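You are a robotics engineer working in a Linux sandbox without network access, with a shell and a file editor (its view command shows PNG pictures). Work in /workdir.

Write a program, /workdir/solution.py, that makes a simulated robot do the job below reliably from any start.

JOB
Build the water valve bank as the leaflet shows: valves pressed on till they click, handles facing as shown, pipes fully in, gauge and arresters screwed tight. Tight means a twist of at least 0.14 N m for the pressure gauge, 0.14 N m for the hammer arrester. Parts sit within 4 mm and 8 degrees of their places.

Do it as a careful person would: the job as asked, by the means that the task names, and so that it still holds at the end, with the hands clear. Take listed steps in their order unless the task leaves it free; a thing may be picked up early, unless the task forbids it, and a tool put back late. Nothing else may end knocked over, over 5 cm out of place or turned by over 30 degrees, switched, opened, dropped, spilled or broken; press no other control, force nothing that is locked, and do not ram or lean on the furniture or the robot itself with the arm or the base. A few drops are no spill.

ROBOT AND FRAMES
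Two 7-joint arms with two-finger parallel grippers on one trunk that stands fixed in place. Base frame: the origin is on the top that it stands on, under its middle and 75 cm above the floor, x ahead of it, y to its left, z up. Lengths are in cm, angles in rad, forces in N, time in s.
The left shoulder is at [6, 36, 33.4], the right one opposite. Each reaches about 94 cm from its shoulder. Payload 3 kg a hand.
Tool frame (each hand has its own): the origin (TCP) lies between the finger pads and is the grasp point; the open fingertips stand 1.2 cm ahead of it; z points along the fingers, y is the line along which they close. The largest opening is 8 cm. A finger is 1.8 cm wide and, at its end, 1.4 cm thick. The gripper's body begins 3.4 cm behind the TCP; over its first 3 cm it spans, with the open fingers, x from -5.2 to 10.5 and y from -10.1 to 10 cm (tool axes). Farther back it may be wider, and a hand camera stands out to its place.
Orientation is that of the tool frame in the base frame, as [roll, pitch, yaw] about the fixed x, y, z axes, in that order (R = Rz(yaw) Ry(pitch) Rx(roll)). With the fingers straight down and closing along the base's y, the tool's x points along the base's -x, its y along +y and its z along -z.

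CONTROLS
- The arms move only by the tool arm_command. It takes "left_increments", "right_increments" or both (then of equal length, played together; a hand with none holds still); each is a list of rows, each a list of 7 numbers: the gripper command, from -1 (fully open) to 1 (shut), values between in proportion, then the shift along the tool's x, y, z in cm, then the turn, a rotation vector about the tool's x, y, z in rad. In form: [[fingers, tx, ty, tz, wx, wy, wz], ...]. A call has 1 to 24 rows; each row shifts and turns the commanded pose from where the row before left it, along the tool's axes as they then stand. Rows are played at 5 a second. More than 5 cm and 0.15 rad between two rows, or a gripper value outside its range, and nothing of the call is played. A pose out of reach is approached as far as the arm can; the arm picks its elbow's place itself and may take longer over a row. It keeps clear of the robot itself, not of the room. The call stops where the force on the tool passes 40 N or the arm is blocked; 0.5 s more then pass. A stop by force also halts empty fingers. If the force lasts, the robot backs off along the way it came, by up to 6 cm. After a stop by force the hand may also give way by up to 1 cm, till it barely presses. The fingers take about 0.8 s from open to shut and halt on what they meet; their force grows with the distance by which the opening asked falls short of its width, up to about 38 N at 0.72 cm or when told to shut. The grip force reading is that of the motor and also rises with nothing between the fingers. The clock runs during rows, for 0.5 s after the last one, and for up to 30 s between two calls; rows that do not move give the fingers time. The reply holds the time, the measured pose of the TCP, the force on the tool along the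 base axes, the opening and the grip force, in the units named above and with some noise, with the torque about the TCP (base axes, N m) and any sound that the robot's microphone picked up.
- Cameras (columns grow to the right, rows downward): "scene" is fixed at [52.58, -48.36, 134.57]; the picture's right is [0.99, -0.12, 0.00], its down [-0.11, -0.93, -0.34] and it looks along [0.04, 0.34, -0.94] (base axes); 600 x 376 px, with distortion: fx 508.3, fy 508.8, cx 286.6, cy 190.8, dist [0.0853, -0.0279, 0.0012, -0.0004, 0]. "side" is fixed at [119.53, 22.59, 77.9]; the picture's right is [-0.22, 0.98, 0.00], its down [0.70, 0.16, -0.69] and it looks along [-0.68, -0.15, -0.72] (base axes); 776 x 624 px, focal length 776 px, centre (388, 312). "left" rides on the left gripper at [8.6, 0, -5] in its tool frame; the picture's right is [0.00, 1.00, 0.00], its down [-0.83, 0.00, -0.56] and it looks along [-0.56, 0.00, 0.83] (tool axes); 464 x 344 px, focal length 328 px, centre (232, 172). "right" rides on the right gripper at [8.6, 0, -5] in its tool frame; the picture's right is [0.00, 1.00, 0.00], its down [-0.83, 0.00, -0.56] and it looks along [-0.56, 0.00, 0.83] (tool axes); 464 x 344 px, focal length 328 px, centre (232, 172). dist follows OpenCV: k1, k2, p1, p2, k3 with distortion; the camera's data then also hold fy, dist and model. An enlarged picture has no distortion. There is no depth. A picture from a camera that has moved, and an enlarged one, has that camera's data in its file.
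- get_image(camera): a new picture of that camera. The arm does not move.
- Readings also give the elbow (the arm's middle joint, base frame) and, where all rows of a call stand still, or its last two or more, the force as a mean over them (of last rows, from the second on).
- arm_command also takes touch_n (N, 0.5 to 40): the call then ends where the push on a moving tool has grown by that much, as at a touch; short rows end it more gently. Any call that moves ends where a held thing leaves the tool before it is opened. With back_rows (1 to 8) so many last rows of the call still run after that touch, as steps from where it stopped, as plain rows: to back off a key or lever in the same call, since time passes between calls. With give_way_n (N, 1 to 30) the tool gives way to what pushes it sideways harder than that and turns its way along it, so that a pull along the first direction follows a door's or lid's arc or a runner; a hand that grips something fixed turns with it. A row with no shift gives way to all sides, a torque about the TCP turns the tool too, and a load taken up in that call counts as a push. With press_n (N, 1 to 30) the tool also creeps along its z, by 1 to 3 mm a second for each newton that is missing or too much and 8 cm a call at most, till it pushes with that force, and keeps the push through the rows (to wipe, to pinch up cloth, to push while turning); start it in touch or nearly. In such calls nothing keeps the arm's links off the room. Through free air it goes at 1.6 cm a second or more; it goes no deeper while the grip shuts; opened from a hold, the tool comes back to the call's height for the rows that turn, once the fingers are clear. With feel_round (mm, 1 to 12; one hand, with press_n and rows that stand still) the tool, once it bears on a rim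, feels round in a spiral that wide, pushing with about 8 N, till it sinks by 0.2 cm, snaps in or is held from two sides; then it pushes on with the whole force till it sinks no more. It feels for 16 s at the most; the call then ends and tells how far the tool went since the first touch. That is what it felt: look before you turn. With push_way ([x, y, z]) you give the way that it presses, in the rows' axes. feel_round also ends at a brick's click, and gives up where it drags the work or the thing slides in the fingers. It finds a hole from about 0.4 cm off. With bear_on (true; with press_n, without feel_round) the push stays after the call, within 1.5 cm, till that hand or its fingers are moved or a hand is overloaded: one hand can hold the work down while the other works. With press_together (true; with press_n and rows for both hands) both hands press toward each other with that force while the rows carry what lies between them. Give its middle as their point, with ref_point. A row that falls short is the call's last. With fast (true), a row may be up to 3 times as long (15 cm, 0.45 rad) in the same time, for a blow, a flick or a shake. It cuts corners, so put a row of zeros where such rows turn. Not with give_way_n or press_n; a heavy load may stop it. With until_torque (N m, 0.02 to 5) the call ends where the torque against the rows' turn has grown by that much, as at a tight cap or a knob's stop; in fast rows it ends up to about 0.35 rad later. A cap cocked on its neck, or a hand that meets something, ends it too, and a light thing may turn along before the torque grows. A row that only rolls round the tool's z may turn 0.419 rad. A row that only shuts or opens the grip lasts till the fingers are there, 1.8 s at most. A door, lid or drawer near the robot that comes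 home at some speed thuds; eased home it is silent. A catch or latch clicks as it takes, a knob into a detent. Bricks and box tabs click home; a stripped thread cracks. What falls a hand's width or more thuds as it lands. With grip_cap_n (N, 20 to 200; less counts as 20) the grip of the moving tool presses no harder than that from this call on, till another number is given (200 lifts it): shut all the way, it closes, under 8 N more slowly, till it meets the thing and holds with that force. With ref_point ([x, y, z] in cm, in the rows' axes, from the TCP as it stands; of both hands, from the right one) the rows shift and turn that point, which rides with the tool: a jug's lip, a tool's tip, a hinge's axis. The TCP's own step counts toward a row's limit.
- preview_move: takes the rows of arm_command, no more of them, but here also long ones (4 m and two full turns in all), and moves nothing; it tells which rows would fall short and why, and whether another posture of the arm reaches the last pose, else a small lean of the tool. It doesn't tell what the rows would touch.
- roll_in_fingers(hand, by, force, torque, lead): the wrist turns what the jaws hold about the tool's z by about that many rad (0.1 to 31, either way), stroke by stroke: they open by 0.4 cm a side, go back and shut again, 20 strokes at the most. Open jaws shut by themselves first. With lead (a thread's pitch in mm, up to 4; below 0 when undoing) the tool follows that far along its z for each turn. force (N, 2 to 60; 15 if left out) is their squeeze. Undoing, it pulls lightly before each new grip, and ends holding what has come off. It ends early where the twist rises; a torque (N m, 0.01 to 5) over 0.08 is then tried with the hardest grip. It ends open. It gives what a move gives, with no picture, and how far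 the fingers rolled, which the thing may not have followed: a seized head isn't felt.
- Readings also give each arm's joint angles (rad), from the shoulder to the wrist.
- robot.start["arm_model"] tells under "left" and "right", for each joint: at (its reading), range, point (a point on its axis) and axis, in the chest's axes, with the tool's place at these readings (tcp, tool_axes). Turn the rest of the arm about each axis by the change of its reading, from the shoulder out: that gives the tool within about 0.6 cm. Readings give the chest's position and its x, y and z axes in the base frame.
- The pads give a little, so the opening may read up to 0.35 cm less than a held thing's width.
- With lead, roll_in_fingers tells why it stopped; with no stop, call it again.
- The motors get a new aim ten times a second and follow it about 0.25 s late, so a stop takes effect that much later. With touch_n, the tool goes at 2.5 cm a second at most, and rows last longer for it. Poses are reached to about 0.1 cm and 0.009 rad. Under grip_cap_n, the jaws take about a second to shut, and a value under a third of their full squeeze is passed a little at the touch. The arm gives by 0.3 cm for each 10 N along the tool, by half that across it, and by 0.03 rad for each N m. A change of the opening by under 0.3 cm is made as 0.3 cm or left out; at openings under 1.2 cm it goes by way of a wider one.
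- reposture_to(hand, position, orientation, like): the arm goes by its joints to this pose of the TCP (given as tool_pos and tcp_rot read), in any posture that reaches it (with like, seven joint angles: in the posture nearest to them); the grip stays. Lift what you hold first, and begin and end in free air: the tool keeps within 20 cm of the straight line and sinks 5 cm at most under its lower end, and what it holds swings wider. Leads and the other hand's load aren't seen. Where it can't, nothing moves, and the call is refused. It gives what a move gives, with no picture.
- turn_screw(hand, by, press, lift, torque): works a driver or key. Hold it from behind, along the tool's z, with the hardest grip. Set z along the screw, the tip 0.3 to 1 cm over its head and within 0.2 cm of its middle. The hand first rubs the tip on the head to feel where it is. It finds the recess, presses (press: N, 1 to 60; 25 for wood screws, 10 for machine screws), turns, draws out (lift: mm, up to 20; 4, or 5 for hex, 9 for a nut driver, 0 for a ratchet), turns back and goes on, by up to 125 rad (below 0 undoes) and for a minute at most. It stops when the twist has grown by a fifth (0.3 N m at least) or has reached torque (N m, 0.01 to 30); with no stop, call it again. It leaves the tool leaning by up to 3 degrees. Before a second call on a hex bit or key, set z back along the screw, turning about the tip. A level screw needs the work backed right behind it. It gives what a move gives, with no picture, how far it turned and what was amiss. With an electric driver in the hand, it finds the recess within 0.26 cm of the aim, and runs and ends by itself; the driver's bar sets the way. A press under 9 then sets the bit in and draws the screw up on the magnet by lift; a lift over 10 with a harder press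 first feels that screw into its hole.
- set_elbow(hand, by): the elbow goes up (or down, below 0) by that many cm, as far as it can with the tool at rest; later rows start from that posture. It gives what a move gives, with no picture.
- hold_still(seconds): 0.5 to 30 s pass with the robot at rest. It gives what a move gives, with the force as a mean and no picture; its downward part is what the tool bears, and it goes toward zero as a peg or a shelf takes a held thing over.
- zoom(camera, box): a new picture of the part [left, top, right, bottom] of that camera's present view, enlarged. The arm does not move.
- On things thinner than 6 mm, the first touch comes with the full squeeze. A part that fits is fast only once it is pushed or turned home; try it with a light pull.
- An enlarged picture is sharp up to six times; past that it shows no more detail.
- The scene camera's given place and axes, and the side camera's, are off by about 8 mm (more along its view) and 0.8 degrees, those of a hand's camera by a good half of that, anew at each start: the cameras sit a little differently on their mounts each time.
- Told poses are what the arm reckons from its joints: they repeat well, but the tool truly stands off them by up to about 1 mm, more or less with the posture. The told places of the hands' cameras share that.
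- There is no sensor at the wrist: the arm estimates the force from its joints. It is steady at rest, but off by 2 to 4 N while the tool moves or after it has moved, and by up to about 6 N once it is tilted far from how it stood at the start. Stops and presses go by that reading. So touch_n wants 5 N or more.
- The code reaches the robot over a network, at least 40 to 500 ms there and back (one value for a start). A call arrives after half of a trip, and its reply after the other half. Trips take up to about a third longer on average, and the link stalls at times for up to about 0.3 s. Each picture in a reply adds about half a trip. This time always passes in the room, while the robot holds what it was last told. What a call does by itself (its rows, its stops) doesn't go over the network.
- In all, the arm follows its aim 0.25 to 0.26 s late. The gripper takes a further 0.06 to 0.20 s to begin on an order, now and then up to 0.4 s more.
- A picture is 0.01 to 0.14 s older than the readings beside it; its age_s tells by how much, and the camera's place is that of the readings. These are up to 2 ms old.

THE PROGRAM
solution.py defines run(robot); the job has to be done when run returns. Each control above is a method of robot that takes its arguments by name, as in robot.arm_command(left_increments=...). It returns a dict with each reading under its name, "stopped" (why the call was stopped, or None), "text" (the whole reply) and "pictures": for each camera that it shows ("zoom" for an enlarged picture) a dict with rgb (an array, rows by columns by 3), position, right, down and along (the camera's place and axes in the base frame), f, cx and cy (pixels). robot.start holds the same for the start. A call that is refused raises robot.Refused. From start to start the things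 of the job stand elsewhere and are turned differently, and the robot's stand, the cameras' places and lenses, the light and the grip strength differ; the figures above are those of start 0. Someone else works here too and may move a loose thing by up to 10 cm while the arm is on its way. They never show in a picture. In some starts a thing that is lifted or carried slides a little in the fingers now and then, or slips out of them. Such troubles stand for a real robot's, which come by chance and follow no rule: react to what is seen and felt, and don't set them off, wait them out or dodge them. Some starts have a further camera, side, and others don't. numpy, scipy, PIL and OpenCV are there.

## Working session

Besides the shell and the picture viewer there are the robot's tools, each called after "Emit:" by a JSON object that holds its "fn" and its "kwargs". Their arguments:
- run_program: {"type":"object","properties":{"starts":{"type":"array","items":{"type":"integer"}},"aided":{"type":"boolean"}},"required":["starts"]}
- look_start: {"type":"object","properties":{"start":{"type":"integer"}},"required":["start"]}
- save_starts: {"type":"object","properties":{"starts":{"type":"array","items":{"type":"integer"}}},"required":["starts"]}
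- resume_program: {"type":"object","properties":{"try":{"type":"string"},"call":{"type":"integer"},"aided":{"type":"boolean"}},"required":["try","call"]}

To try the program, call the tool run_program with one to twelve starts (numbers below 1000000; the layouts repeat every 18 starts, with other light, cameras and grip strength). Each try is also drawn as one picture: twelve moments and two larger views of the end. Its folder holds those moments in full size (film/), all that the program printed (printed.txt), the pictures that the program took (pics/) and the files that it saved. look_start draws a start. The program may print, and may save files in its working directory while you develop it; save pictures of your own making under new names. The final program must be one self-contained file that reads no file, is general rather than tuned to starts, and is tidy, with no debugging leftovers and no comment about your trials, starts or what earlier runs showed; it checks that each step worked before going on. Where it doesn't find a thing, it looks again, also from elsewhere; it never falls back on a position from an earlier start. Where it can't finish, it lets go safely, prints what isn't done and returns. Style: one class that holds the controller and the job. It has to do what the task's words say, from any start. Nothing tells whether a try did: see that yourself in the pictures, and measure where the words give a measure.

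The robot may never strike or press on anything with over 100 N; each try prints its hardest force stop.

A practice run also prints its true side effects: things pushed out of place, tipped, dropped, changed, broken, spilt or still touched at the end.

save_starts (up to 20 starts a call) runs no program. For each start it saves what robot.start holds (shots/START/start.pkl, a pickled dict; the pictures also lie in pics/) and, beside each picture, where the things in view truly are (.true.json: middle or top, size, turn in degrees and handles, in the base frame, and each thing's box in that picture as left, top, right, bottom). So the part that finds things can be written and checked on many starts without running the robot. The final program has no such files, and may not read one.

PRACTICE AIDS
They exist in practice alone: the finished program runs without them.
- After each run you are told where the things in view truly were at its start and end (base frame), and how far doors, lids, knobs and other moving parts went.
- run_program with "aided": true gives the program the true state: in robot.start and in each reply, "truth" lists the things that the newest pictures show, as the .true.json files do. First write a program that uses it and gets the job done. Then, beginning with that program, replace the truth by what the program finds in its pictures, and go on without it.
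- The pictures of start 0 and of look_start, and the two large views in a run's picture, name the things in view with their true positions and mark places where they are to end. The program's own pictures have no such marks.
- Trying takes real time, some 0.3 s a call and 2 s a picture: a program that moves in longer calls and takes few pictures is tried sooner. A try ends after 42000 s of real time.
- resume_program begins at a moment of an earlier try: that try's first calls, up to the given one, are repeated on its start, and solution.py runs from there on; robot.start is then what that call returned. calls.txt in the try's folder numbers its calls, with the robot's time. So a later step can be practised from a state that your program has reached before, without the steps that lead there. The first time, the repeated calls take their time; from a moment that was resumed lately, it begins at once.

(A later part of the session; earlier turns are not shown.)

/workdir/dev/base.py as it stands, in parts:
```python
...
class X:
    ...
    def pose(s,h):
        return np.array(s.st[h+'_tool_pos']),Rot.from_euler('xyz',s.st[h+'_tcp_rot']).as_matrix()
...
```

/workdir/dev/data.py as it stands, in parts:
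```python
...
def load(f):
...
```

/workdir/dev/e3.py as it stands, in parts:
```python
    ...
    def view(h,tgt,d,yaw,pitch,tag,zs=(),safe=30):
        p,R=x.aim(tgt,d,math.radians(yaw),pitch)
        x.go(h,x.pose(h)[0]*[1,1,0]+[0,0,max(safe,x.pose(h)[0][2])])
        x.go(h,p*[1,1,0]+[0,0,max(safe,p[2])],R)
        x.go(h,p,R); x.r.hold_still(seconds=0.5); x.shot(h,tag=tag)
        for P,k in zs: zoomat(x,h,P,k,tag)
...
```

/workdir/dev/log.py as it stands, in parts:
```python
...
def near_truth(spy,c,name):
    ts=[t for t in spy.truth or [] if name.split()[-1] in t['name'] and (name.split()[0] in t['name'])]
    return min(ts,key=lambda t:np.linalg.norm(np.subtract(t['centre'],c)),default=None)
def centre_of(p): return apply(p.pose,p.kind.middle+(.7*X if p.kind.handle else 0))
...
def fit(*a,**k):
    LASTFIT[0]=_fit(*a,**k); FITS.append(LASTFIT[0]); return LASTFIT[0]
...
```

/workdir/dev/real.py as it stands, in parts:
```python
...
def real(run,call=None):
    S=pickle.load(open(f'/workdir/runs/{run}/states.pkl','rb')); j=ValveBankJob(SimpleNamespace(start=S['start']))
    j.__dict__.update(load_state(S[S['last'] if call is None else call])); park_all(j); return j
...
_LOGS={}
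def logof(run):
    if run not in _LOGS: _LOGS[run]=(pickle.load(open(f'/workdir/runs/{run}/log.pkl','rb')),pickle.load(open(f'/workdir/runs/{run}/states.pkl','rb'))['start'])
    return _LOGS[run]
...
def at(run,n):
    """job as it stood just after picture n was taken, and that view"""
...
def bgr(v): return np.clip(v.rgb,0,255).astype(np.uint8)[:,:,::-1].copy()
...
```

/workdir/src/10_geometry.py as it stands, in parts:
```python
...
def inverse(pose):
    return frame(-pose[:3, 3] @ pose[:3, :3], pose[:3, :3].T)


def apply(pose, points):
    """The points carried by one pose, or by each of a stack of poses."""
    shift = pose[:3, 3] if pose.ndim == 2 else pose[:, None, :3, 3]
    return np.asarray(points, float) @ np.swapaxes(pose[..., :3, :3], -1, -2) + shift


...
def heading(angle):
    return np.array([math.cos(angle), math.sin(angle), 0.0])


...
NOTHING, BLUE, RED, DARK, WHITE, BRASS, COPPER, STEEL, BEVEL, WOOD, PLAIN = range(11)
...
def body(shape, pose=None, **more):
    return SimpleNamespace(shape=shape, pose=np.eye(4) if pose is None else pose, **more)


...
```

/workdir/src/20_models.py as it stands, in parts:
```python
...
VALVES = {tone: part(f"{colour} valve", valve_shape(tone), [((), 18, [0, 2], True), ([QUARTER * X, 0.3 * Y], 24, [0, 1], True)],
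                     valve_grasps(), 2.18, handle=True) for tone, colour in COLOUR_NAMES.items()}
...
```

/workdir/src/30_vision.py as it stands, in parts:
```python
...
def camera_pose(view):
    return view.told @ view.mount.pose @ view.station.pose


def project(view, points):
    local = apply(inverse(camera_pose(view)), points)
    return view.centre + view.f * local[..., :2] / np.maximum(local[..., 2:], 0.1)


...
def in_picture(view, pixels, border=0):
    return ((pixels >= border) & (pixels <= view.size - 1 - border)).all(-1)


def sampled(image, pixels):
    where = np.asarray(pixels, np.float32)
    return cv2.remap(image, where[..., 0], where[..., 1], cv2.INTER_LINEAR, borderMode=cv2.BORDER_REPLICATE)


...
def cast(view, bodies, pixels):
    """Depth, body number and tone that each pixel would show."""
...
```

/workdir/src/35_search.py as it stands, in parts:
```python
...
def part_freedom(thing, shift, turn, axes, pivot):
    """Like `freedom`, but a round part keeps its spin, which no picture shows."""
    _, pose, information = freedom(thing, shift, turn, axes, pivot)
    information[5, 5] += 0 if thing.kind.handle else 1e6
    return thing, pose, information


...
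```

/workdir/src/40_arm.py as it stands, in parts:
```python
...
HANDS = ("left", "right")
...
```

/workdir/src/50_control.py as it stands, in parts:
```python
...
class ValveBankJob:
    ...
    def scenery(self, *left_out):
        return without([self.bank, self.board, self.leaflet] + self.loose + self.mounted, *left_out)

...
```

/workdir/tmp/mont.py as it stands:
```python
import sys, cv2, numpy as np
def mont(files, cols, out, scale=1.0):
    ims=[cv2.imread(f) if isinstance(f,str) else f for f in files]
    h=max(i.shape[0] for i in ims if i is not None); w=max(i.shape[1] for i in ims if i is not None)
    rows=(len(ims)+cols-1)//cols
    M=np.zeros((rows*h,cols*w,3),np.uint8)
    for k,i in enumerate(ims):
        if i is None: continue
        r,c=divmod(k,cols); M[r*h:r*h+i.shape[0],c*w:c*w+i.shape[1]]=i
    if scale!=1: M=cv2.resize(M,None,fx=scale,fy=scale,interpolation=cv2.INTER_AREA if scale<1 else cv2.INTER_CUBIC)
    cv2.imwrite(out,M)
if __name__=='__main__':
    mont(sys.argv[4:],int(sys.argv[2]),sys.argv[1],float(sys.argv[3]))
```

Emit:
{"fn": "run_program", "kwargs": {"starts": [216,218,222,225,227,228,231,233], "aided": true}}

```text
start 216: the program ran to its end; ended at 207 s after 119 calls; force stops 0; side effects: none; picture: runs/029_start216/film.png
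truly, at the start (base frame, cm): blue pipe middle [73.0, 15.4, 5.9], turned 45.0 degrees; blue pipe middle [80.0, 22.5, 5.9], turned 45.0 degrees; blue pipe middle [72.7, 22.8, 5.9], turned 45.0 degrees; blue pipe middle [76.5, 19.0, 5.9], turned 45.0 degrees; red pipe middle [69.2, 19.2, 5.9], turned 45.0 degrees; red pipe middle [76.2, 26.3, 5.9], turned 45.0 degrees; red pipe middle [81.5, 27.7, 5.9], turned 45.0 degrees; blue valve middle [33.3, -30.2, 1.8], turned -113.0 degrees; blue valve middle [41.6, 15.5, 2.0], turned 54.0 degrees; blue valve middle [26.9, -13.3, 2.0], turned 42.0 degrees; blue valve middle [28.6, -21.4, 2.0], turned 125.0 degrees; red valve middle [21.1, -18.7, 2.0], turned 29.0 degrees; red valve middle [32.1, 4.3, 2.0], turned 132.0 degrees; red valve middle [25.3, -3.1, 2.0], turned 88.0 degrees; pressure gauge middle [71.3, 37.4, 3.3], turned -130.0 degrees; hammer arrester middle [64.5, 23.5, 5.8], turned 45.0 degrees
truly, at the end (base frame, cm): blue pipe middle [73.0, 15.4, 5.9], turned 45.0 degrees; blue pipe middle [80.0, 22.5, 5.9], turned 45.0 degrees; blue pipe middle [72.7, 22.8, 5.9], turned 45.0 degrees; blue pipe middle [76.5, 19.0, 5.9], turned 45.0 degrees; red pipe middle [69.2, 19.2, 5.9], turned 45.0 degrees; red pipe middle [76.2, 26.3, 5.9], turned 45.0 degrees; red pipe middle [81.5, 27.7, 5.9], turned 45.0 degrees; blue valve middle [33.3, -30.2, 1.8], turned -113.0 degrees; blue valve middle [41.6, 15.5, 2.0], turned 54.0 degrees; blue valve middle [26.9, -13.3, 2.0], turned 42.0 degrees; blue valve middle [28.6, -21.4, 2.0], turned 125.0 degrees; red valve middle [21.1, -18.7, 2.0], turned 29.0 degrees; red valve middle [32.1, 4.3, 2.0], turned 132.0 degrees; red valve middle [25.3, -3.1, 2.0], turned 88.0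 degrees; pressure gauge middle [71.3, 37.4, 3.3], turned -130.0 degrees; hammer arrester middle [64.5, 23.5, 5.8], turned 45.0 degrees
troubles 0 []
Not done: gauge on the HOT bar, arrester on the HOT bar, arrester on the COLD bar, red valve at port 1, red valve at port 2, red valve at port 3, blue
cpu 65 {'survey': 41}

start 218: the program ran to its end; ended at 247 s after 107 calls; force stops 0; side effects: none; picture: runs/029_start218/film.png
truly, at the start (base frame, cm): blue pipe middle [73.0, 15.4, 5.9], turned 45.0 degrees; blue pipe middle [80.0, 22.5, 5.9], turned 45.0 degrees; blue pipe middle [72.7, 22.8, 5.9], turned 45.0 degrees; blue pipe middle [76.5, 19.0, 5.9], turned 45.0 degrees; red pipe middle [69.1, 19.3, 5.9], turned 45.0 degrees; red pipe middle [76.2, 26.3, 5.9], turned 45.0 degrees; red pipe middle [81.4, 27.8, 5.9], turned 45.0 degrees; blue valve middle [17.0, -10.3, 2.0], turned 59.0 degrees; blue valve middle [60.6, -3.4, 1.7], turned 1.0 degrees; blue valve middle [29.6, -21.5, 2.0], turned -143.0 degrees; blue valve middle [23.5, -25.6, 1.7], turned -118.0 degrees; red valve middle [20.4, -19.2, 2.0], turned 94.0 degrees; red valve middle [45.5, -18.5, 1.4], turned -39.0 degrees; red valve middle [23.5, -1.2, 2.0], turned -50.0 degrees; pressure gauge middle [75.2, 33.7, 3.3], turned -164.0 degrees; hammer arrester middle [64.5, 23.5, 5.8], turned 45.0 degrees
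truly, at the end (base frame, cm): blue pipe middle [73.0, 15.4, 5.9], turned 45.0 degrees; blue pipe middle [80.0, 22.5, 5.9], turned 45.0 degrees; blue pipe middle [72.7, 22.8, 5.9], turned 45.0 degrees; blue pipe middle [76.5, 19.0, 5.9], turned 45.0 degrees; red pipe middle [69.1, 19.3, 5.9], turned 45.0 degrees; red pipe middle [76.2, 26.3, 5.9], turned 45.0 degrees; red pipe middle [81.4, 27.8, 5.9], turned 45.0 degrees; blue valve middle [17.0, -10.3, 2.0], turned 59.0 degrees; blue valve middle [60.6, -3.4, 1.7], turned 1.0 degrees; blue valve middle [29.6, -21.5, 2.0], turned -143.0 degrees; blue valve middle [23.5, -25.6, 1.7], turned -118.0 degrees; red valve middle [20.4, -19.2, 2.0], turned 94.0 degrees; red valve middle [45.5, -18.5, 1.4], turned -39.0 degrees; red valve middle [23.5, -1.2, 2.0], turned -50.0 degrees; pressure gauge middle [75.2, 33.7, 3.3], turned -164.0 degrees; hammer arrester middle [64.5, 23.5, 5.8], turned 45.0 degrees
troubles 0 []
Not done: gauge on the HOT bar, arrester on the HOT bar, arrester on the COLD bar, red valve at port 1, red valve at port 2, red valve at port 3, blue
cpu 59 {}

start 222: the program ran to its end; ended at 296 s after 132 calls; force stops 0; side effects: none; picture: runs/029_start222/film.png
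truly, at the start (base frame, cm): blue pipe middle [73.0, 15.4, 5.9], turned 45.0 degrees; blue pipe middle [80.0, 22.5, 5.9], turned 45.0 degrees; blue pipe middle [72.7, 22.8, 5.9], turned 45.0 degrees; blue pipe middle [76.5, 19.0, 5.9], turned 45.0 degrees; red pipe middle [69.2, 19.2, 5.9], turned 45.0 degrees; red pipe middle [76.2, 26.3, 5.9], turned 45.0 degrees; red pipe middle [81.5, 27.7, 5.9], turned 45.0 degrees; blue valve middle [31.6, -16.9, 2.0], turned -60.0 degrees; blue valve middle [34.7, -10.2, 3.9], turned 30.0 degrees; blue valve middle [17.3, -17.4, 1.8], turned -144.0 degrees; blue valve middle [26.8, -22.8, 2.0], turned 53.0 degrees; red valve middle [22.4, -9.3, 2.0], turned 40.0 degrees; red valve middle [31.4, 3.4, 2.0], turned 163.0 degrees; red valve middle [27.9, -3.6, 2.0], turned 54.0 degrees; pressure gauge middle [67.9, 36.6, 3.3], turned 174.0 degrees; hammer arrester middle [64.5, 23.5, 5.8], turned 45.0 degrees
truly, at the end (base frame, cm): blue pipe middle [73.0, 15.4, 5.9], turned 45.0 degrees; blue pipe middle [80.0, 22.5, 5.9], turned 45.0 degrees; blue pipe middle [72.7, 22.8, 5.9], turned 45.0 degrees; blue pipe middle [76.5, 19.0, 5.9], turned 45.0 degrees; red pipe middle [69.2, 19.2, 5.9], turned 45.0 degrees; red pipe middle [76.2, 26.3, 5.9], turned 45.0 degrees; red pipe middle [81.5, 27.7, 5.9], turned 45.0 degrees; blue valve middle [31.6, -16.9, 2.0], turned -60.0 degrees; blue valve middle [34.7, -10.2, 3.9], turned 30.0 degrees; blue valve middle [17.3, -17.4, 1.8], turned -144.0 degrees; blue valve middle [26.8, -22.8, 2.0], turned 53.0 degrees; red valve middle [22.4, -9.3, 2.0], turned 40.0 degrees; red valve middle [31.4, 3.4, 2.0], turned 163.0 degrees; red valve middle [27.9, -3.6, 2.0], turned 54.0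 degrees; pressure gauge middle [67.9, 36.6, 3.3], turned 174.0 degrees; hammer arrester middle [64.5, 23.5, 5.8], turned 45.0 degrees
troubles 1 ['85 peer/travel the left arm cannot reach there fit 0.13']
Not done: gauge on the HOT bar, arrester on the HOT bar, arrester on the COLD bar, red valve at port 1, red valve at port 2, red valve at port 3, blue
cpu 85 {'survey': 61}

start 225: the program ran to its end; ended at 186 s after 94 calls; force stops 0; side effects: none; picture: runs/029_start225/film.png
truly, at the start (base frame, cm): blue pipe middle [73.0, 15.4, 5.9], turned 45.0 degrees; blue pipe middle [80.0, 22.5, 5.9], turned 45.0 degrees; blue pipe middle [72.7, 22.8, 5.9], turned 45.0 degrees; blue pipe middle [76.5, 19.0, 5.9], turned 45.0 degrees; red pipe middle [69.1, 19.3, 5.9], turned 45.0 degrees; red pipe middle [76.2, 26.3, 5.9], turned 45.0 degrees; red pipe middle [81.4, 27.8, 5.9], turned 45.0 degrees; blue valve middle [38.1, -26.8, 1.6], turned -56.0 degrees; blue valve middle [31.3, 2.8, 2.0], turned 149.0 degrees; blue valve middle [29.7, -30.3, 1.9], turned -104.0 degrees; blue valve middle [20.1, -13.2, 2.0], turned 116.0 degrees; red valve middle [27.8, -16.9, 2.0], turned -116.0 degrees; red valve middle [34.8, 8.9, 2.0], turned 58.0 degrees; red valve middle [23.9, -0.6, 2.0], turned 127.0 degrees; pressure gauge middle [79.2, 38.1, 2.4], turned 86.0 degrees; hammer arrester middle [64.5, 23.5, 5.8], turned 45.0 degrees
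truly, at the end (base frame, cm): blue pipe middle [73.0, 15.4, 5.9], turned 45.0 degrees; blue pipe middle [80.0, 22.5, 5.9], turned 45.0 degrees; blue pipe middle [72.7, 22.8, 5.9], turned 45.0 degrees; blue pipe middle [76.5, 19.0, 5.9], turned 45.0 degrees; red pipe middle [69.1, 19.3, 5.9], turned 45.0 degrees; red pipe middle [76.2, 26.3, 5.9], turned 45.0 degrees; red pipe middle [81.4, 27.8, 5.9], turned 45.0 degrees; blue valve middle [38.1, -26.8, 1.6], turned -56.0 degrees; blue valve middle [31.3, 2.8, 2.0], turned 149.0 degrees; blue valve middle [29.7, -30.3, 1.9], turned -104.0 degrees; blue valve middle [20.1, -13.2, 2.0], turned 116.0 degrees; red valve middle [27.8, -16.9, 2.0], turned -116.0 degrees; red valve middle [34.8, 8.9, 2.0], turned 58.0 degrees; red valve middle [23.9, -0.6, 2.0], turned 127.0 degrees; pressure gauge middle [79.2, 38.1, 2.4], turned 86.0 degrees; hammer arrester middle [64.5, 23.5, 5.8], turned 45.0 degrees
troubles 1 ['90  the left arm cannot reach there fit 0.93']
Not done: gauge on the HOT bar, arrester on the HOT bar, arrester on the COLD bar, red valve at port 1, red valve at port 2, red valve at port 3, blue
cpu 69 {}

start 227: the program ran to its end; ended at 203 s after 102 calls; force stops 0; side effects: none; picture: runs/029_start227/film.png
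truly, at the start (base frame, cm): blue pipe middle [73.0, 15.4, 5.9], turned 45.0 degrees; blue pipe middle [80.0, 22.5, 5.9], turned 45.0 degrees; blue pipe middle [72.7, 22.8, 5.9], turned 45.0 degrees; blue pipe middle [76.5, 19.0, 5.9], turned 45.0 degrees; red pipe middle [69.1, 19.3, 5.9], turned 45.0 degrees; red pipe middle [76.2, 26.3, 5.9], turned 45.0 degrees; red pipe middle [81.4, 27.8, 5.9], turned 45.0 degrees; blue valve middle [26.4, -16.6, 2.0], turned -106.0 degrees; blue valve middle [30.8, -4.9, 2.0], turned 121.0 degrees; blue valve middle [22.3, -7.5, 2.0], turned -10.0 degrees; blue valve middle [38.0, -22.0, 2.0], turned 133.0 degrees; red valve middle [17.7, -16.5, 2.0], turned -2.0 degrees; red valve middle [42.2, -18.0, 2.0], turned 159.0 degrees; red valve middle [24.9, -1.8, 2.0], turned -129.0 degrees; pressure gauge middle [73.7, 36.6, 3.3], turned -140.0 degrees; hammer arrester middle [64.5, 23.5, 5.8], turned 45.0 degrees
truly, at the end (base frame, cm): blue pipe middle [73.0, 15.4, 5.9], turned 45.0 degrees; blue pipe middle [80.0, 22.5, 5.9], turned 45.0 degrees; blue pipe middle [72.7, 22.8, 5.9], turned 45.0 degrees; blue pipe middle [76.5, 19.0, 5.9], turned 45.0 degrees; red pipe middle [69.1, 19.3, 5.9], turned 45.0 degrees; red pipe middle [76.2, 26.3, 5.9], turned 45.0 degrees; red pipe middle [81.4, 27.8, 5.9], turned 45.0 degrees; blue valve middle [26.4, -16.6, 2.0], turned -106.0 degrees; blue valve middle [30.8, -4.9, 2.0], turned 121.0 degrees; blue valve middle [22.3, -7.5, 2.0], turned -10.0 degrees; blue valve middle [38.0, -22.0, 2.0], turned 133.0 degrees; red valve middle [17.7, -16.5, 2.0], turned -2.0 degrees; red valve middle [42.2, -18.0, 2.0], turned 159.0 degrees; red valve middle [24.9, -1.8, 2.0], turned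 -129.0 degrees; pressure gauge middle [73.7, 36.6, 3.3], turned -140.0 degrees; hammer arrester middle [64.5, 23.5, 5.8], turned 45.0 degrees
troubles 0 []
Not done: gauge on the HOT bar, arrester on the HOT bar, arrester on the COLD bar, red valve at port 1, red valve at port 2, red valve at port 3, blue
cpu 54 {}

start 228: the program ran to its end; ended at 241 s after 110 calls; force stops 0; side effects: none; picture: runs/029_start228/film.png
truly, at the start (base frame, cm): blue pipe middle [73.0, 15.4, 5.9], turned 45.0 degrees; blue pipe middle [80.0, 22.5, 5.9], turned 45.0 degrees; blue pipe middle [72.7, 22.8, 5.9], turned 45.0 degrees; blue pipe middle [76.5, 19.0, 5.9], turned 45.0 degrees; red pipe middle [69.1, 19.3, 5.9], turned 45.0 degrees; red pipe middle [76.2, 26.3, 5.9], turned 45.0 degrees; red pipe middle [81.4, 27.8, 5.9], turned 45.0 degrees; blue valve middle [26.7, -15.2, 2.2], turned 39.0 degrees; blue valve middle [32.7, 5.9, 2.0], turned -78.0 degrees; blue valve middle [17.4, -8.1, 2.0], turned -25.0 degrees; blue valve middle [34.7, -25.1, 2.0], turned -75.0 degrees; red valve middle [21.3, -20.5, 2.0], turned -75.0 degrees; red valve middle [42.3, -18.2, 2.0], turned -83.0 degrees; red valve middle [19.0, 1.0, 1.9], turned 130.0 degrees; pressure gauge middle [79.4, 37.0, 2.4], turned 73.0 degrees; hammer arrester middle [64.5, 23.5, 5.8], turned 45.0 degrees
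truly, at the end (base frame, cm): blue pipe middle [73.0, 15.4, 5.9], turned 45.0 degrees; blue pipe middle [80.0, 22.5, 5.9], turned 45.0 degrees; blue pipe middle [72.7, 22.8, 5.9], turned 45.0 degrees; blue pipe middle [76.5, 19.0, 5.9], turned 45.0 degrees; red pipe middle [69.1, 19.3, 5.9], turned 45.0 degrees; red pipe middle [76.2, 26.3, 5.9], turned 45.0 degrees; red pipe middle [81.4, 27.8, 5.9], turned 45.0 degrees; blue valve middle [26.7, -15.2, 2.2], turned 39.0 degrees; blue valve middle [32.7, 5.9, 2.0], turned -78.0 degrees; blue valve middle [17.4, -8.1, 2.0], turned -25.0 degrees; blue valve middle [34.7, -25.1, 2.0], turned -75.0 degrees; red valve middle [21.3, -20.5, 2.0], turned -75.0 degrees; red valve middle [42.3, -18.2, 2.0], turned -83.0 degrees; red valve middle [19.0, 1.0, 1.9], turned 130.0 degrees; pressure gauge middle [79.4, 37.0, 2.4], turned 73.0 degrees; hammer arrester middle [64.5, 23.5, 5.8], turned 45.0 degrees
troubles 0 []
Not done: gauge on the HOT bar, arrester on the HOT bar, arrester on the COLD bar, red valve at port 1, red valve at port 2, red valve at port 3, blue
cpu 66 {'survey': 40}

start 231: the program ran to its end; ended at 312 s after 148 calls; force stops 0; side effects: none; picture: runs/029_start231/film.png
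truly, at the start (base frame, cm): blue pipe middle [73.0, 15.4, 5.9], turned 45.0 degrees; blue pipe middle [80.0, 22.5, 5.9], turned 45.0 degrees; blue pipe middle [72.7, 22.8, 5.9], turned 45.0 degrees; blue pipe middle [76.5, 19.0, 5.9], turned 45.0 degrees; red pipe middle [69.2, 19.2, 5.9], turned 45.0 degrees; red pipe middle [76.2, 26.3, 5.9], turned 45.0 degrees; red pipe middle [81.5, 27.7, 5.9], turned 45.0 degrees; blue valve middle [31.6, -16.3, 2.0], turned -163.0 degrees; blue valve middle [34.7, -10.2, 3.9], turned 30.0 degrees; blue valve middle [16.8, -12.9, 2.0], turned 170.0 degrees; blue valve middle [32.3, -29.0, 2.0], turned -24.0 degrees; red valve middle [23.5, -7.0, 2.0], turned -54.0 degrees; red valve middle [27.9, 4.3, 2.0], turned 132.0 degrees; red valve middle [20.4, 0.3, 1.8], turned 71.0 degrees; pressure gauge middle [67.2, 39.6, 3.3], turned -131.0 degrees; hammer arrester middle [64.5, 23.5, 5.8], turned 45.0 degrees
truly, at the end (base frame, cm): blue pipe middle [73.0, 15.4, 5.9], turned 45.0 degrees; blue pipe middle [80.0, 22.5, 5.9], turned 45.0 degrees; blue pipe middle [72.7, 22.8, 5.9], turned 45.0 degrees; blue pipe middle [76.5, 19.0, 5.9], turned 45.0 degrees; red pipe middle [69.2, 19.2, 5.9], turned 45.0 degrees; red pipe middle [76.2, 26.3, 5.9], turned 45.0 degrees; red pipe middle [81.5, 27.7, 5.9], turned 45.0 degrees; blue valve middle [31.6, -16.3, 2.0], turned -163.0 degrees; blue valve middle [34.7, -10.2, 3.9], turned 30.0 degrees; blue valve middle [16.8, -12.9, 2.0], turned 170.0 degrees; blue valve middle [32.3, -29.0, 2.0], turned -24.0 degrees; red valve middle [23.5, -7.0, 2.0], turned -54.0 degrees; red valve middle [27.9, 4.3, 2.0], turned 132.0 degrees; red valve middle [20.4, 0.3, 1.8], turned 71.0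 degrees; pressure gauge middle [67.2, 39.6, 3.3], turned -131.0 degrees; hammer arrester middle [64.5, 23.5, 5.8], turned 45.0 degrees
troubles 1 ['85 peer/travel the left arm cannot reach there fit 0.11']
Not done: gauge on the HOT bar, arrester on the HOT bar, arrester on the COLD bar, red valve at port 1, red valve at port 2, red valve at port 3, blue
cpu 122 {'survey': 98}

start 233: the program ran to its end; ended at 200 s after 111 calls; force stops 0; side effects: none; picture: runs/029_start233/film.png
truly, at the start (base frame, cm): blue pipe middle [73.0, 15.4, 5.9], turned 45.0 degrees; blue pipe middle [80.0, 22.5, 5.9], turned 45.0 degrees; blue pipe middle [72.7, 22.8, 5.9], turned 45.0 degrees; blue pipe middle [76.5, 19.0, 5.9], turned 45.0 degrees; red pipe middle [69.2, 19.2, 5.9], turned 45.0 degrees; red pipe middle [76.2, 26.3, 5.9], turned 45.0 degrees; red pipe middle [81.5, 27.7, 5.9], turned 45.0 degrees; blue valve middle [38.7, -25.1, 1.7], turned 3.0 degrees; blue valve middle [29.3, 0.2, 2.0], turned 45.0 degrees; blue valve middle [18.4, -5.1, 2.0], turned 31.0 degrees; blue valve middle [30.0, -8.1, 2.0], turned -125.0 degrees; red valve middle [23.0, -16.7, 2.2], turned -76.0 degrees; red valve middle [40.0, 15.0, 2.0], turned -60.0 degrees; red valve middle [29.6, 10.7, 1.6], turned 95.0 degrees; pressure gauge middle [87.6, 29.8, 2.4], turned -41.0 degrees; hammer arrester middle [64.5, 23.5, 5.8], turned 45.0 degrees
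truly, at the end (base frame, cm): blue pipe middle [73.0, 15.4, 5.9], turned 45.0 degrees; blue pipe middle [80.0, 22.5, 5.9], turned 45.0 degrees; blue pipe middle [72.7, 22.8, 5.9], turned 45.0 degrees; blue pipe middle [76.5, 19.0, 5.9], turned 45.0 degrees; red pipe middle [69.2, 19.2, 5.9], turned 45.0 degrees; red pipe middle [76.2, 26.3, 5.9], turned 45.0 degrees; red pipe middle [81.5, 27.7, 5.9], turned 45.0 degrees; blue valve middle [38.7, -25.1, 1.7], turned 3.0 degrees; blue valve middle [29.3, 0.2, 2.0], turned 45.0 degrees; blue valve middle [18.4, -5.1, 2.0], turned 31.0 degrees; blue valve middle [30.0, -8.1, 2.0], turned -125.0 degrees; red valve middle [23.0, -16.7, 2.2], turned -76.0 degrees; red valve middle [40.0, 15.0, 2.0], turned -60.0 degrees; red valve middle [29.6, 10.7, 1.6], turned 95.0 degrees; pressure gauge middle [87.6, 29.8, 2.4], turned -41.0 degrees; hammer arrester middle [64.5, 23.5, 5.8], turned 45.0 degrees
troubles 0 []
Not done: gauge on the HOT bar, arrester on the HOT bar, arrester on the COLD bar, red valve at port 1, red valve at port 2, red valve at port 3, blue
cpu 57 {}
```

```bash
cd /workdir && cat > tmp/z1.py <<'EOF'
exec(open('/workdir/dev/real.py').read())
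D=[]
for run in sorted(os.path.basename(p) for p in glob.glob('/workdir/runs/029_*')):
    L,_=logof(run); zs=[k for k,e in enumerate(L) if e['cam'] in HANDS and e['pic']['f']>340]
    for k in zs:
        e=L[k]; j,v=at(run,e['n']); t=next(t for t in j.loose if np.allclose(t.pose,j.target))
        tr=near_truth(SimpleNamespace(truth=L[k-1]['truth']),centre_of(t),t.kind.name)
        D.append(dict(run=run,n=e['n'],view=v,pose=t.pose.copy(),tone=RED if 'red' in t.kind.name else BLUE,others=j.scenery(t),truth=tr,match=t.match))
    _LOGS.clear()
for d in D: d['others']=[body(b.shape,b.pose) for b in d['others']]
import pickle; pickle.dump(D,open('/workdir/tmp/zooms.pkl','wb')); print(len(D),D[0]['view'].rgb.shape,D[0]['view'].f,D[0]['truth'])
ims=[bgr(d['view']) for d in D[::9][:12]]; ims=[cv2.resize(i,(464,344)) if i.shape[0]!=344 else i for i in ims]
cv2.imwrite('/workdir/tmp/a.png',np.vstack([np.hstack(ims[k:k+4]) for k in range(0,len(ims)-3,4)]))
EOF
python3 tmp/z1.py
```

```text
70 (344, 464, 3) 1040.1 {'name': 'red valve', 'centre': [25.3, -3.1, 2.0], 'size': [2.7, 4.2, 6.0], 'yaw': 88.0, 'tilt': 90, 'foot_top_z': [0.1, 3.9]}
```

View /workdir/tmp/a.png

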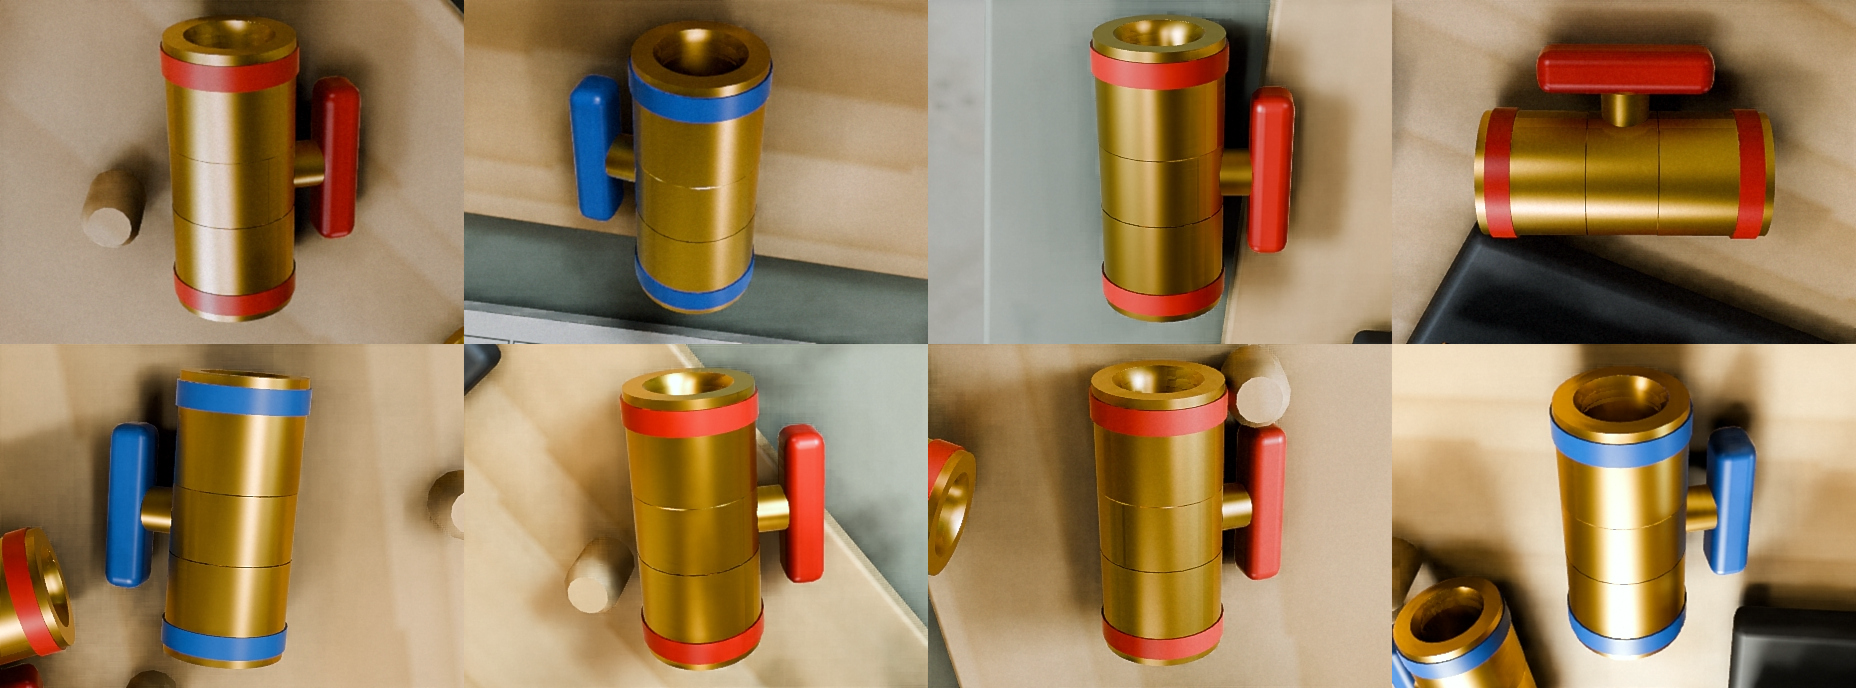

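```bash
cd /workdir && cat > tmp/z2.py <<'EOF'
exec(open('/workdir/dev/real.py').read())
D=pickle.load(open('/workdir/tmp/zooms.pkl','rb'))
def seam_profile(thing,view,others):
    heights=np.arange(1.7,4.3,0.01)
    eye=apply(inverse(thing.pose),camera_pose(view)[:3,3])
    ways=np.array([heading(math.atan2(eye[1],eye[0])+a) for a in np.linspace(-1,1,41)])
    points=apply(thing.pose,1.34*ways[:,None]+heights[:,None]*Z) if False else (1.34*ways[:,None]+heights[:,None]*Z)@thing.pose[:3,:3].T+thing.pose[:3,3]
    spots=project(view,points); light=np.log(sampled(view.rgb,spots).mean(2)+25)
    depth=cast(view,[thing,*others,*view.screens],spots[:,::20])[0].reshape(len(ways),-1)
    own=apply(inverse(camera_pose(view)),points[:,::20].reshape(-1,3))[:,2].reshape(len(ways),-1)
    ok=(np.abs(depth-own)<.1).all(1)&in_picture(view,spots).all(1)
    from scipy.ndimage import median_filter
    lines=np.abs(light-median_filter(light,(1,21),mode='nearest'))
    return heights,np.minimum(lines[ok],.2).mean(0) if ok.sum()>5 else None,ok.sum(),lines
R=[]; ims=[]
for d in D:
    kind=VALVES[d['tone']]; t=body(kind.shape,d['pose'].copy(),kind=kind); v=d['view']
    m=fit(t,[v],d['others'],[part_freedom(t,.2,.05,None,kind.middle)],(.3,.15,.08))
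    h,p,n,lines=seam_profile(t,v,d['others']); tr=d['truth']
    y=t.pose[:3,1]; lab=math.cos(math.radians(tr['yaw'])-math.atan2(y[1],y[0]))
    if p is None: print(d['run'],d['n'],'hidden'); continue
    a=h<3; z1=h[a][p[a].argmax()]; z2=h[~a][p[~a].argmax()]
    R.append((lab,z1,z2,p[a].max(),p[~a].max(),np.median(p),m,n))
    print(d['run'][9:],d['n'],f"lab{lab:+.1f} yh{np.hypot(*y[:2]):.2f} t{tr['tilt']}/{math.degrees(math.acos(t.pose[2,2])):.0f} z {z1:.2f} {z2:.2f} mid{(z1+z2)/2-3:+.3f} p {p[a].max():.2f} {p[~a].max():.2f} {np.median(p):.3f} m{m:.2f} n{n}")
EOF
python3 tmp/z2.py
```

```text
216 71 lab+1.0 yh0.29 t90/90 z 2.21 3.68 mid-0.055 p 0.08 0.17 0.009 m0.90 n41
216 74 lab+1.0 yh0.30 t90/90 z 2.20 3.67 mid-0.065 p 0.06 0.17 0.007 m0.90 n41
216 79 lab+1.0 yh0.28 t78/78 z 2.22 3.69 mid-0.045 p 0.19 0.20 0.008 m0.95 n41
216 82 lab+1.0 yh0.26 t78/78 z 2.21 3.68 mid-0.055 p 0.15 0.17 0.010 m0.96 n41
216 87 lab+1.0 yh0.17 t90/90 z 2.20 3.67 mid-0.065 p 0.10 0.18 0.008 m0.88 n41
216 90 lab+1.0 yh0.25 t90/90 z 2.18 3.65 mid-0.085 p 0.10 0.18 0.009 m0.87 n41
216 95 lab+1.0 yh0.15 t90/89 z 2.22 3.69 mid-0.045 p 0.15 0.16 0.008 m0.96 n41
216 98 lab+1.0 yh0.22 t90/89 z 2.22 3.69 mid-0.045 p 0.16 0.18 0.009 m0.96 n39
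216 103 lab-1.0 yh0.28 t90/90 z 2.31 3.79 mid+0.050 p 0.10 0.16 0.011 m0.96 n41
216 106 lab-1.0 yh0.29 t90/90 z 2.32 3.78 mid+0.050 p 0.11 0.18 0.009 m0.96 n41
216 111 lab+1.0 yh0.28 t90/90 z 2.23 3.70 mid-0.035 p 0.18 0.11 0.010 m0.90 n41
216 114 lab+1.0 yh0.29 t90/89 z 2.24 3.71 mid-0.025 p 0.16 0.11 0.010 m0.89 n41
218 71 lab+1.0 yh0.40 t103/104 z 2.22 3.69 mid-0.045 p 0.20 0.18 0.003 m0.97 n41
218 74 lab+1.0 yh0.38 t103/103 z 2.22 3.69 mid-0.045 p 0.18 0.15 0.004 m0.97 n41
218 82 lab+1.0 yh0.29 t90/90 z 2.21 3.69 mid-0.050 p 0.16 0.18 0.013 m0.97 n41
218 85 lab+1.0 yh0.29 t90/90 z 2.21 3.68 mid-0.055 p 0.14 0.19 0.013 m0.96 n41
218 90 lab+1.0 yh0.23 t90/91 z 2.20 3.68 mid-0.060 p 0.13 0.20 0.012 m0.95 n41
218 93 lab+1.0 yh0.27 t90/90 z 2.19 3.66 mid-0.075 p 0.13 0.18 0.011 m0.95 n41
218 100 lab+1.0 yh0.03 t90/90 z 2.21 3.68 mid-0.055 p 0.15 0.18 0.004 m0.97 n41
218 103 lab+1.0 yh0.05 t90/90 z 2.19 3.66 mid-0.075 p 0.11 0.19 0.005 m0.93 n41
222 92 lab+1.0 yh0.24 t90/91 z 2.20 3.67 mid-0.065 p 0.15 0.20 0.009 m0.92 n41
222 95 lab+1.0 yh0.27 t90/90 z 2.19 3.67 mid-0.070 p 0.13 0.20 0.009 m0.88 n41
222 100 lab+1.0 yh0.26 t90/90 z 2.20 3.68 mid-0.060 p 0.14 0.19 0.011 m0.90 n41
222 103 lab+1.0 yh0.28 t90/90 z 2.19 3.66 mid-0.075 p 0.14 0.19 0.009 m0.93 n41
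222 108 lab+1.0 yh0.17 t90/90 z 2.21 3.68 mid-0.055 p 0.16 0.18 0.011 m0.97 n41
222 111 lab+1.0 yh0.23 t90/91 z 2.20 3.66 mid-0.070 p 0.10 0.19 0.011 m0.93 n41
222 116 lab+1.0 yh0.21 t90/90 z 2.21 3.68 mid-0.055 p 0.19 0.18 0.011 m0.99 n41
222 119 lab+1.0 yh0.22 t90/90 z 2.21 3.68 mid-0.055 p 0.18 0.19 0.010 m0.97 n37
222 124 lab+1.0 yh1.00 t0/0 z 2.11 3.63 mid-0.130 p 0.06 0.01 0.005 m0.86 n23
222 127 lab+1.0 yh1.00 t0/0 z 2.17 3.66 mid-0.085 p 0.12 0.04 0.007 m0.96 n20
225 70 lab+1.0 yh0.26 t90/90 z 2.20 3.68 mid-0.060 p 0.14 0.19 0.005 m0.91 n41
225 73 lab+1.0 yh0.27 t90/90 z 2.20 3.67 mid-0.065 p 0.12 0.18 0.005 m0.92 n41
225 78 lab+1.0 yh0.28 t90/90 z 2.21 3.68 mid-0.055 p 0.10 0.13 0.006 m0.96 n41
225 81 lab+1.0 yh0.27 t90/90 z 2.22 3.68 mid-0.050 p 0.08 0.14 0.006 m0.94 n41
225 86 lab+1.0 yh0.18 t90/90 z 2.22 3.68 mid-0.050 p 0.16 0.19 0.005 m0.99 n41
225 89 lab+1.0 yh0.23 t90/90 z 2.21 3.69 mid-0.050 p 0.18 0.19 0.005 m0.95 n39
227 65 lab+1.0 yh0.25 t90/90 z 2.22 3.69 mid-0.045 p 0.18 0.17 0.005 m0.97 n41
227 68 lab+1.0 yh0.26 t90/90 z 2.23 3.70 mid-0.035 p 0.19 0.11 0.006 m0.93 n41
227 75 lab+1.0 yh0.28 t90/90 z 2.22 3.70 mid-0.040 p 0.20 0.16 0.004 m0.94 n41
227 78 lab+1.0 yh0.28 t90/90 z 2.23 3.71 mid-0.030 p 0.20 0.09 0.004 m0.86 n41
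227 85 lab+1.0 yh0.23 t90/91 z 2.20 3.68 mid-0.060 p 0.11 0.20 0.006 m0.85 n41
227 88 lab+1.0 yh0.26 t90/91 z 2.19 3.66 mid-0.075 p 0.09 0.18 0.005 m0.86 n41
227 95 lab+1.0 yh0.28 t90/90 z 2.20 3.67 mid-0.065 p 0.12 0.19 0.005 m0.91 n41
227 98 lab+1.0 yh0.27 t90/90 z 2.19 3.66 mid-0.075 p 0.09 0.19 0.005 m0.90 n41
228 71 lab+1.0 yh0.23 t90/91 z 2.20 3.68 mid-0.060 p 0.16 0.16 0.004 m0.96 n41
228 74 lab+1.0 yh0.26 t90/91 z 2.19 3.67 mid-0.070 p 0.12 0.18 0.004 m0.96 n41
228 82 lab+1.0 yh0.25 t90/89 z 2.23 3.70 mid-0.035 p 0.16 0.13 0.003 m0.81 n41
228 85 lab+1.0 yh0.28 t90/89 z 2.24 3.71 mid-0.025 p 0.17 0.12 0.003 m0.88 n41
228 92 lab+1.0 yh0.24 t90/91 z 2.20 3.67 mid-0.065 p 0.11 0.18 0.004 m0.88 n41
228 95 lab+1.0 yh0.27 t90/90 z 2.19 3.67 mid-0.070 p 0.11 0.19 0.004 m0.88 n41
228 102 lab+1.0 yh0.04 t90/90 z 2.20 3.67 mid-0.065 p 0.10 0.18 0.003 m0.88 n41
228 105 lab+0.1 yh0.01 t90/90 z 2.19 3.65 mid-0.080 p 0.09 0.15 0.003 m0.86 n41
231 116 lab+1.0 yh0.28 t90/90 z 2.21 3.69 mid-0.050 p 0.14 0.19 0.007 m0.96 n41
231 119 lab+1.0 yh0.28 t90/90 z 2.21 3.69 mid-0.050 p 0.15 0.19 0.009 m0.95 n41
231 124 lab+1.0 yh0.25 t90/91 z 2.20 3.67 mid-0.065 p 0.14 0.19 0.007 m0.89 n41
231 127 lab+1.0 yh0.28 t90/91 z 2.18 3.66 mid-0.080 p 0.13 0.19 0.006 m0.91 n41
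231 132 lab+1.0 yh0.28 t90/91 z 2.19 3.66 mid-0.075 p 0.12 0.19 0.006 m0.81 n41
231 135 lab+1.0 yh0.32 t90/91 z 2.18 3.65 mid-0.085 p 0.10 0.19 0.006 m0.86 n41
231 140 lab+1.0 yh1.00 t0/1 z 1.94 3.49 mid-0.285 p 0.06 0.01 0.002 m0.74 n25
231 143 lab+1.0 yh1.00 t0/0 z 2.17 3.64 mid-0.095 p 0.14 0.01 0.005 m0.90 n20
233 71 lab+1.0 yh0.40 t78/78 z 2.22 3.70 mid-0.040 p 0.18 0.10 0.003 m0.95 n41
233 74 lab+1.0 yh0.40 t78/78 z 2.22 3.69 mid-0.045 p 0.14 0.04 0.003 m0.95 n41
233 79 lab+1.0 yh0.26 t90/90 z 2.20 3.67 mid-0.065 p 0.11 0.19 0.003 m0.89 n41
233 82 lab+1.0 yh0.27 t90/90 z 2.18 3.65 mid-0.085 p 0.10 0.18 0.003 m0.86 n41
233 87 lab+1.0 yh0.16 t90/90 z 2.23 3.70 mid-0.035 p 0.19 0.12 0.003 m0.85 n41
233 90 lab+1.0 yh0.24 t90/90 z 2.25 3.72 mid-0.015 p 0.17 0.09 0.003 m0.74 n41
233 95 lab+1.0 yh0.29 t90/90 z 2.23 3.71 mid-0.030 p 0.16 0.13 0.004 m0.91 n41
233 98 lab+1.0 yh0.30 t90/90 z 2.29 3.74 mid+0.015 p 0.12 0.07 0.003 m0.89 n41
233 104 lab+1.0 yh0.35 t103/104 z 2.22 3.69 mid-0.045 p 0.20 0.20 0.008 m0.97 n41
233 107 lab+1.0 yh0.36 t103/103 z 2.23 3.69 mid-0.040 p 0.18 0.17 0.009 m0.97 n41
```

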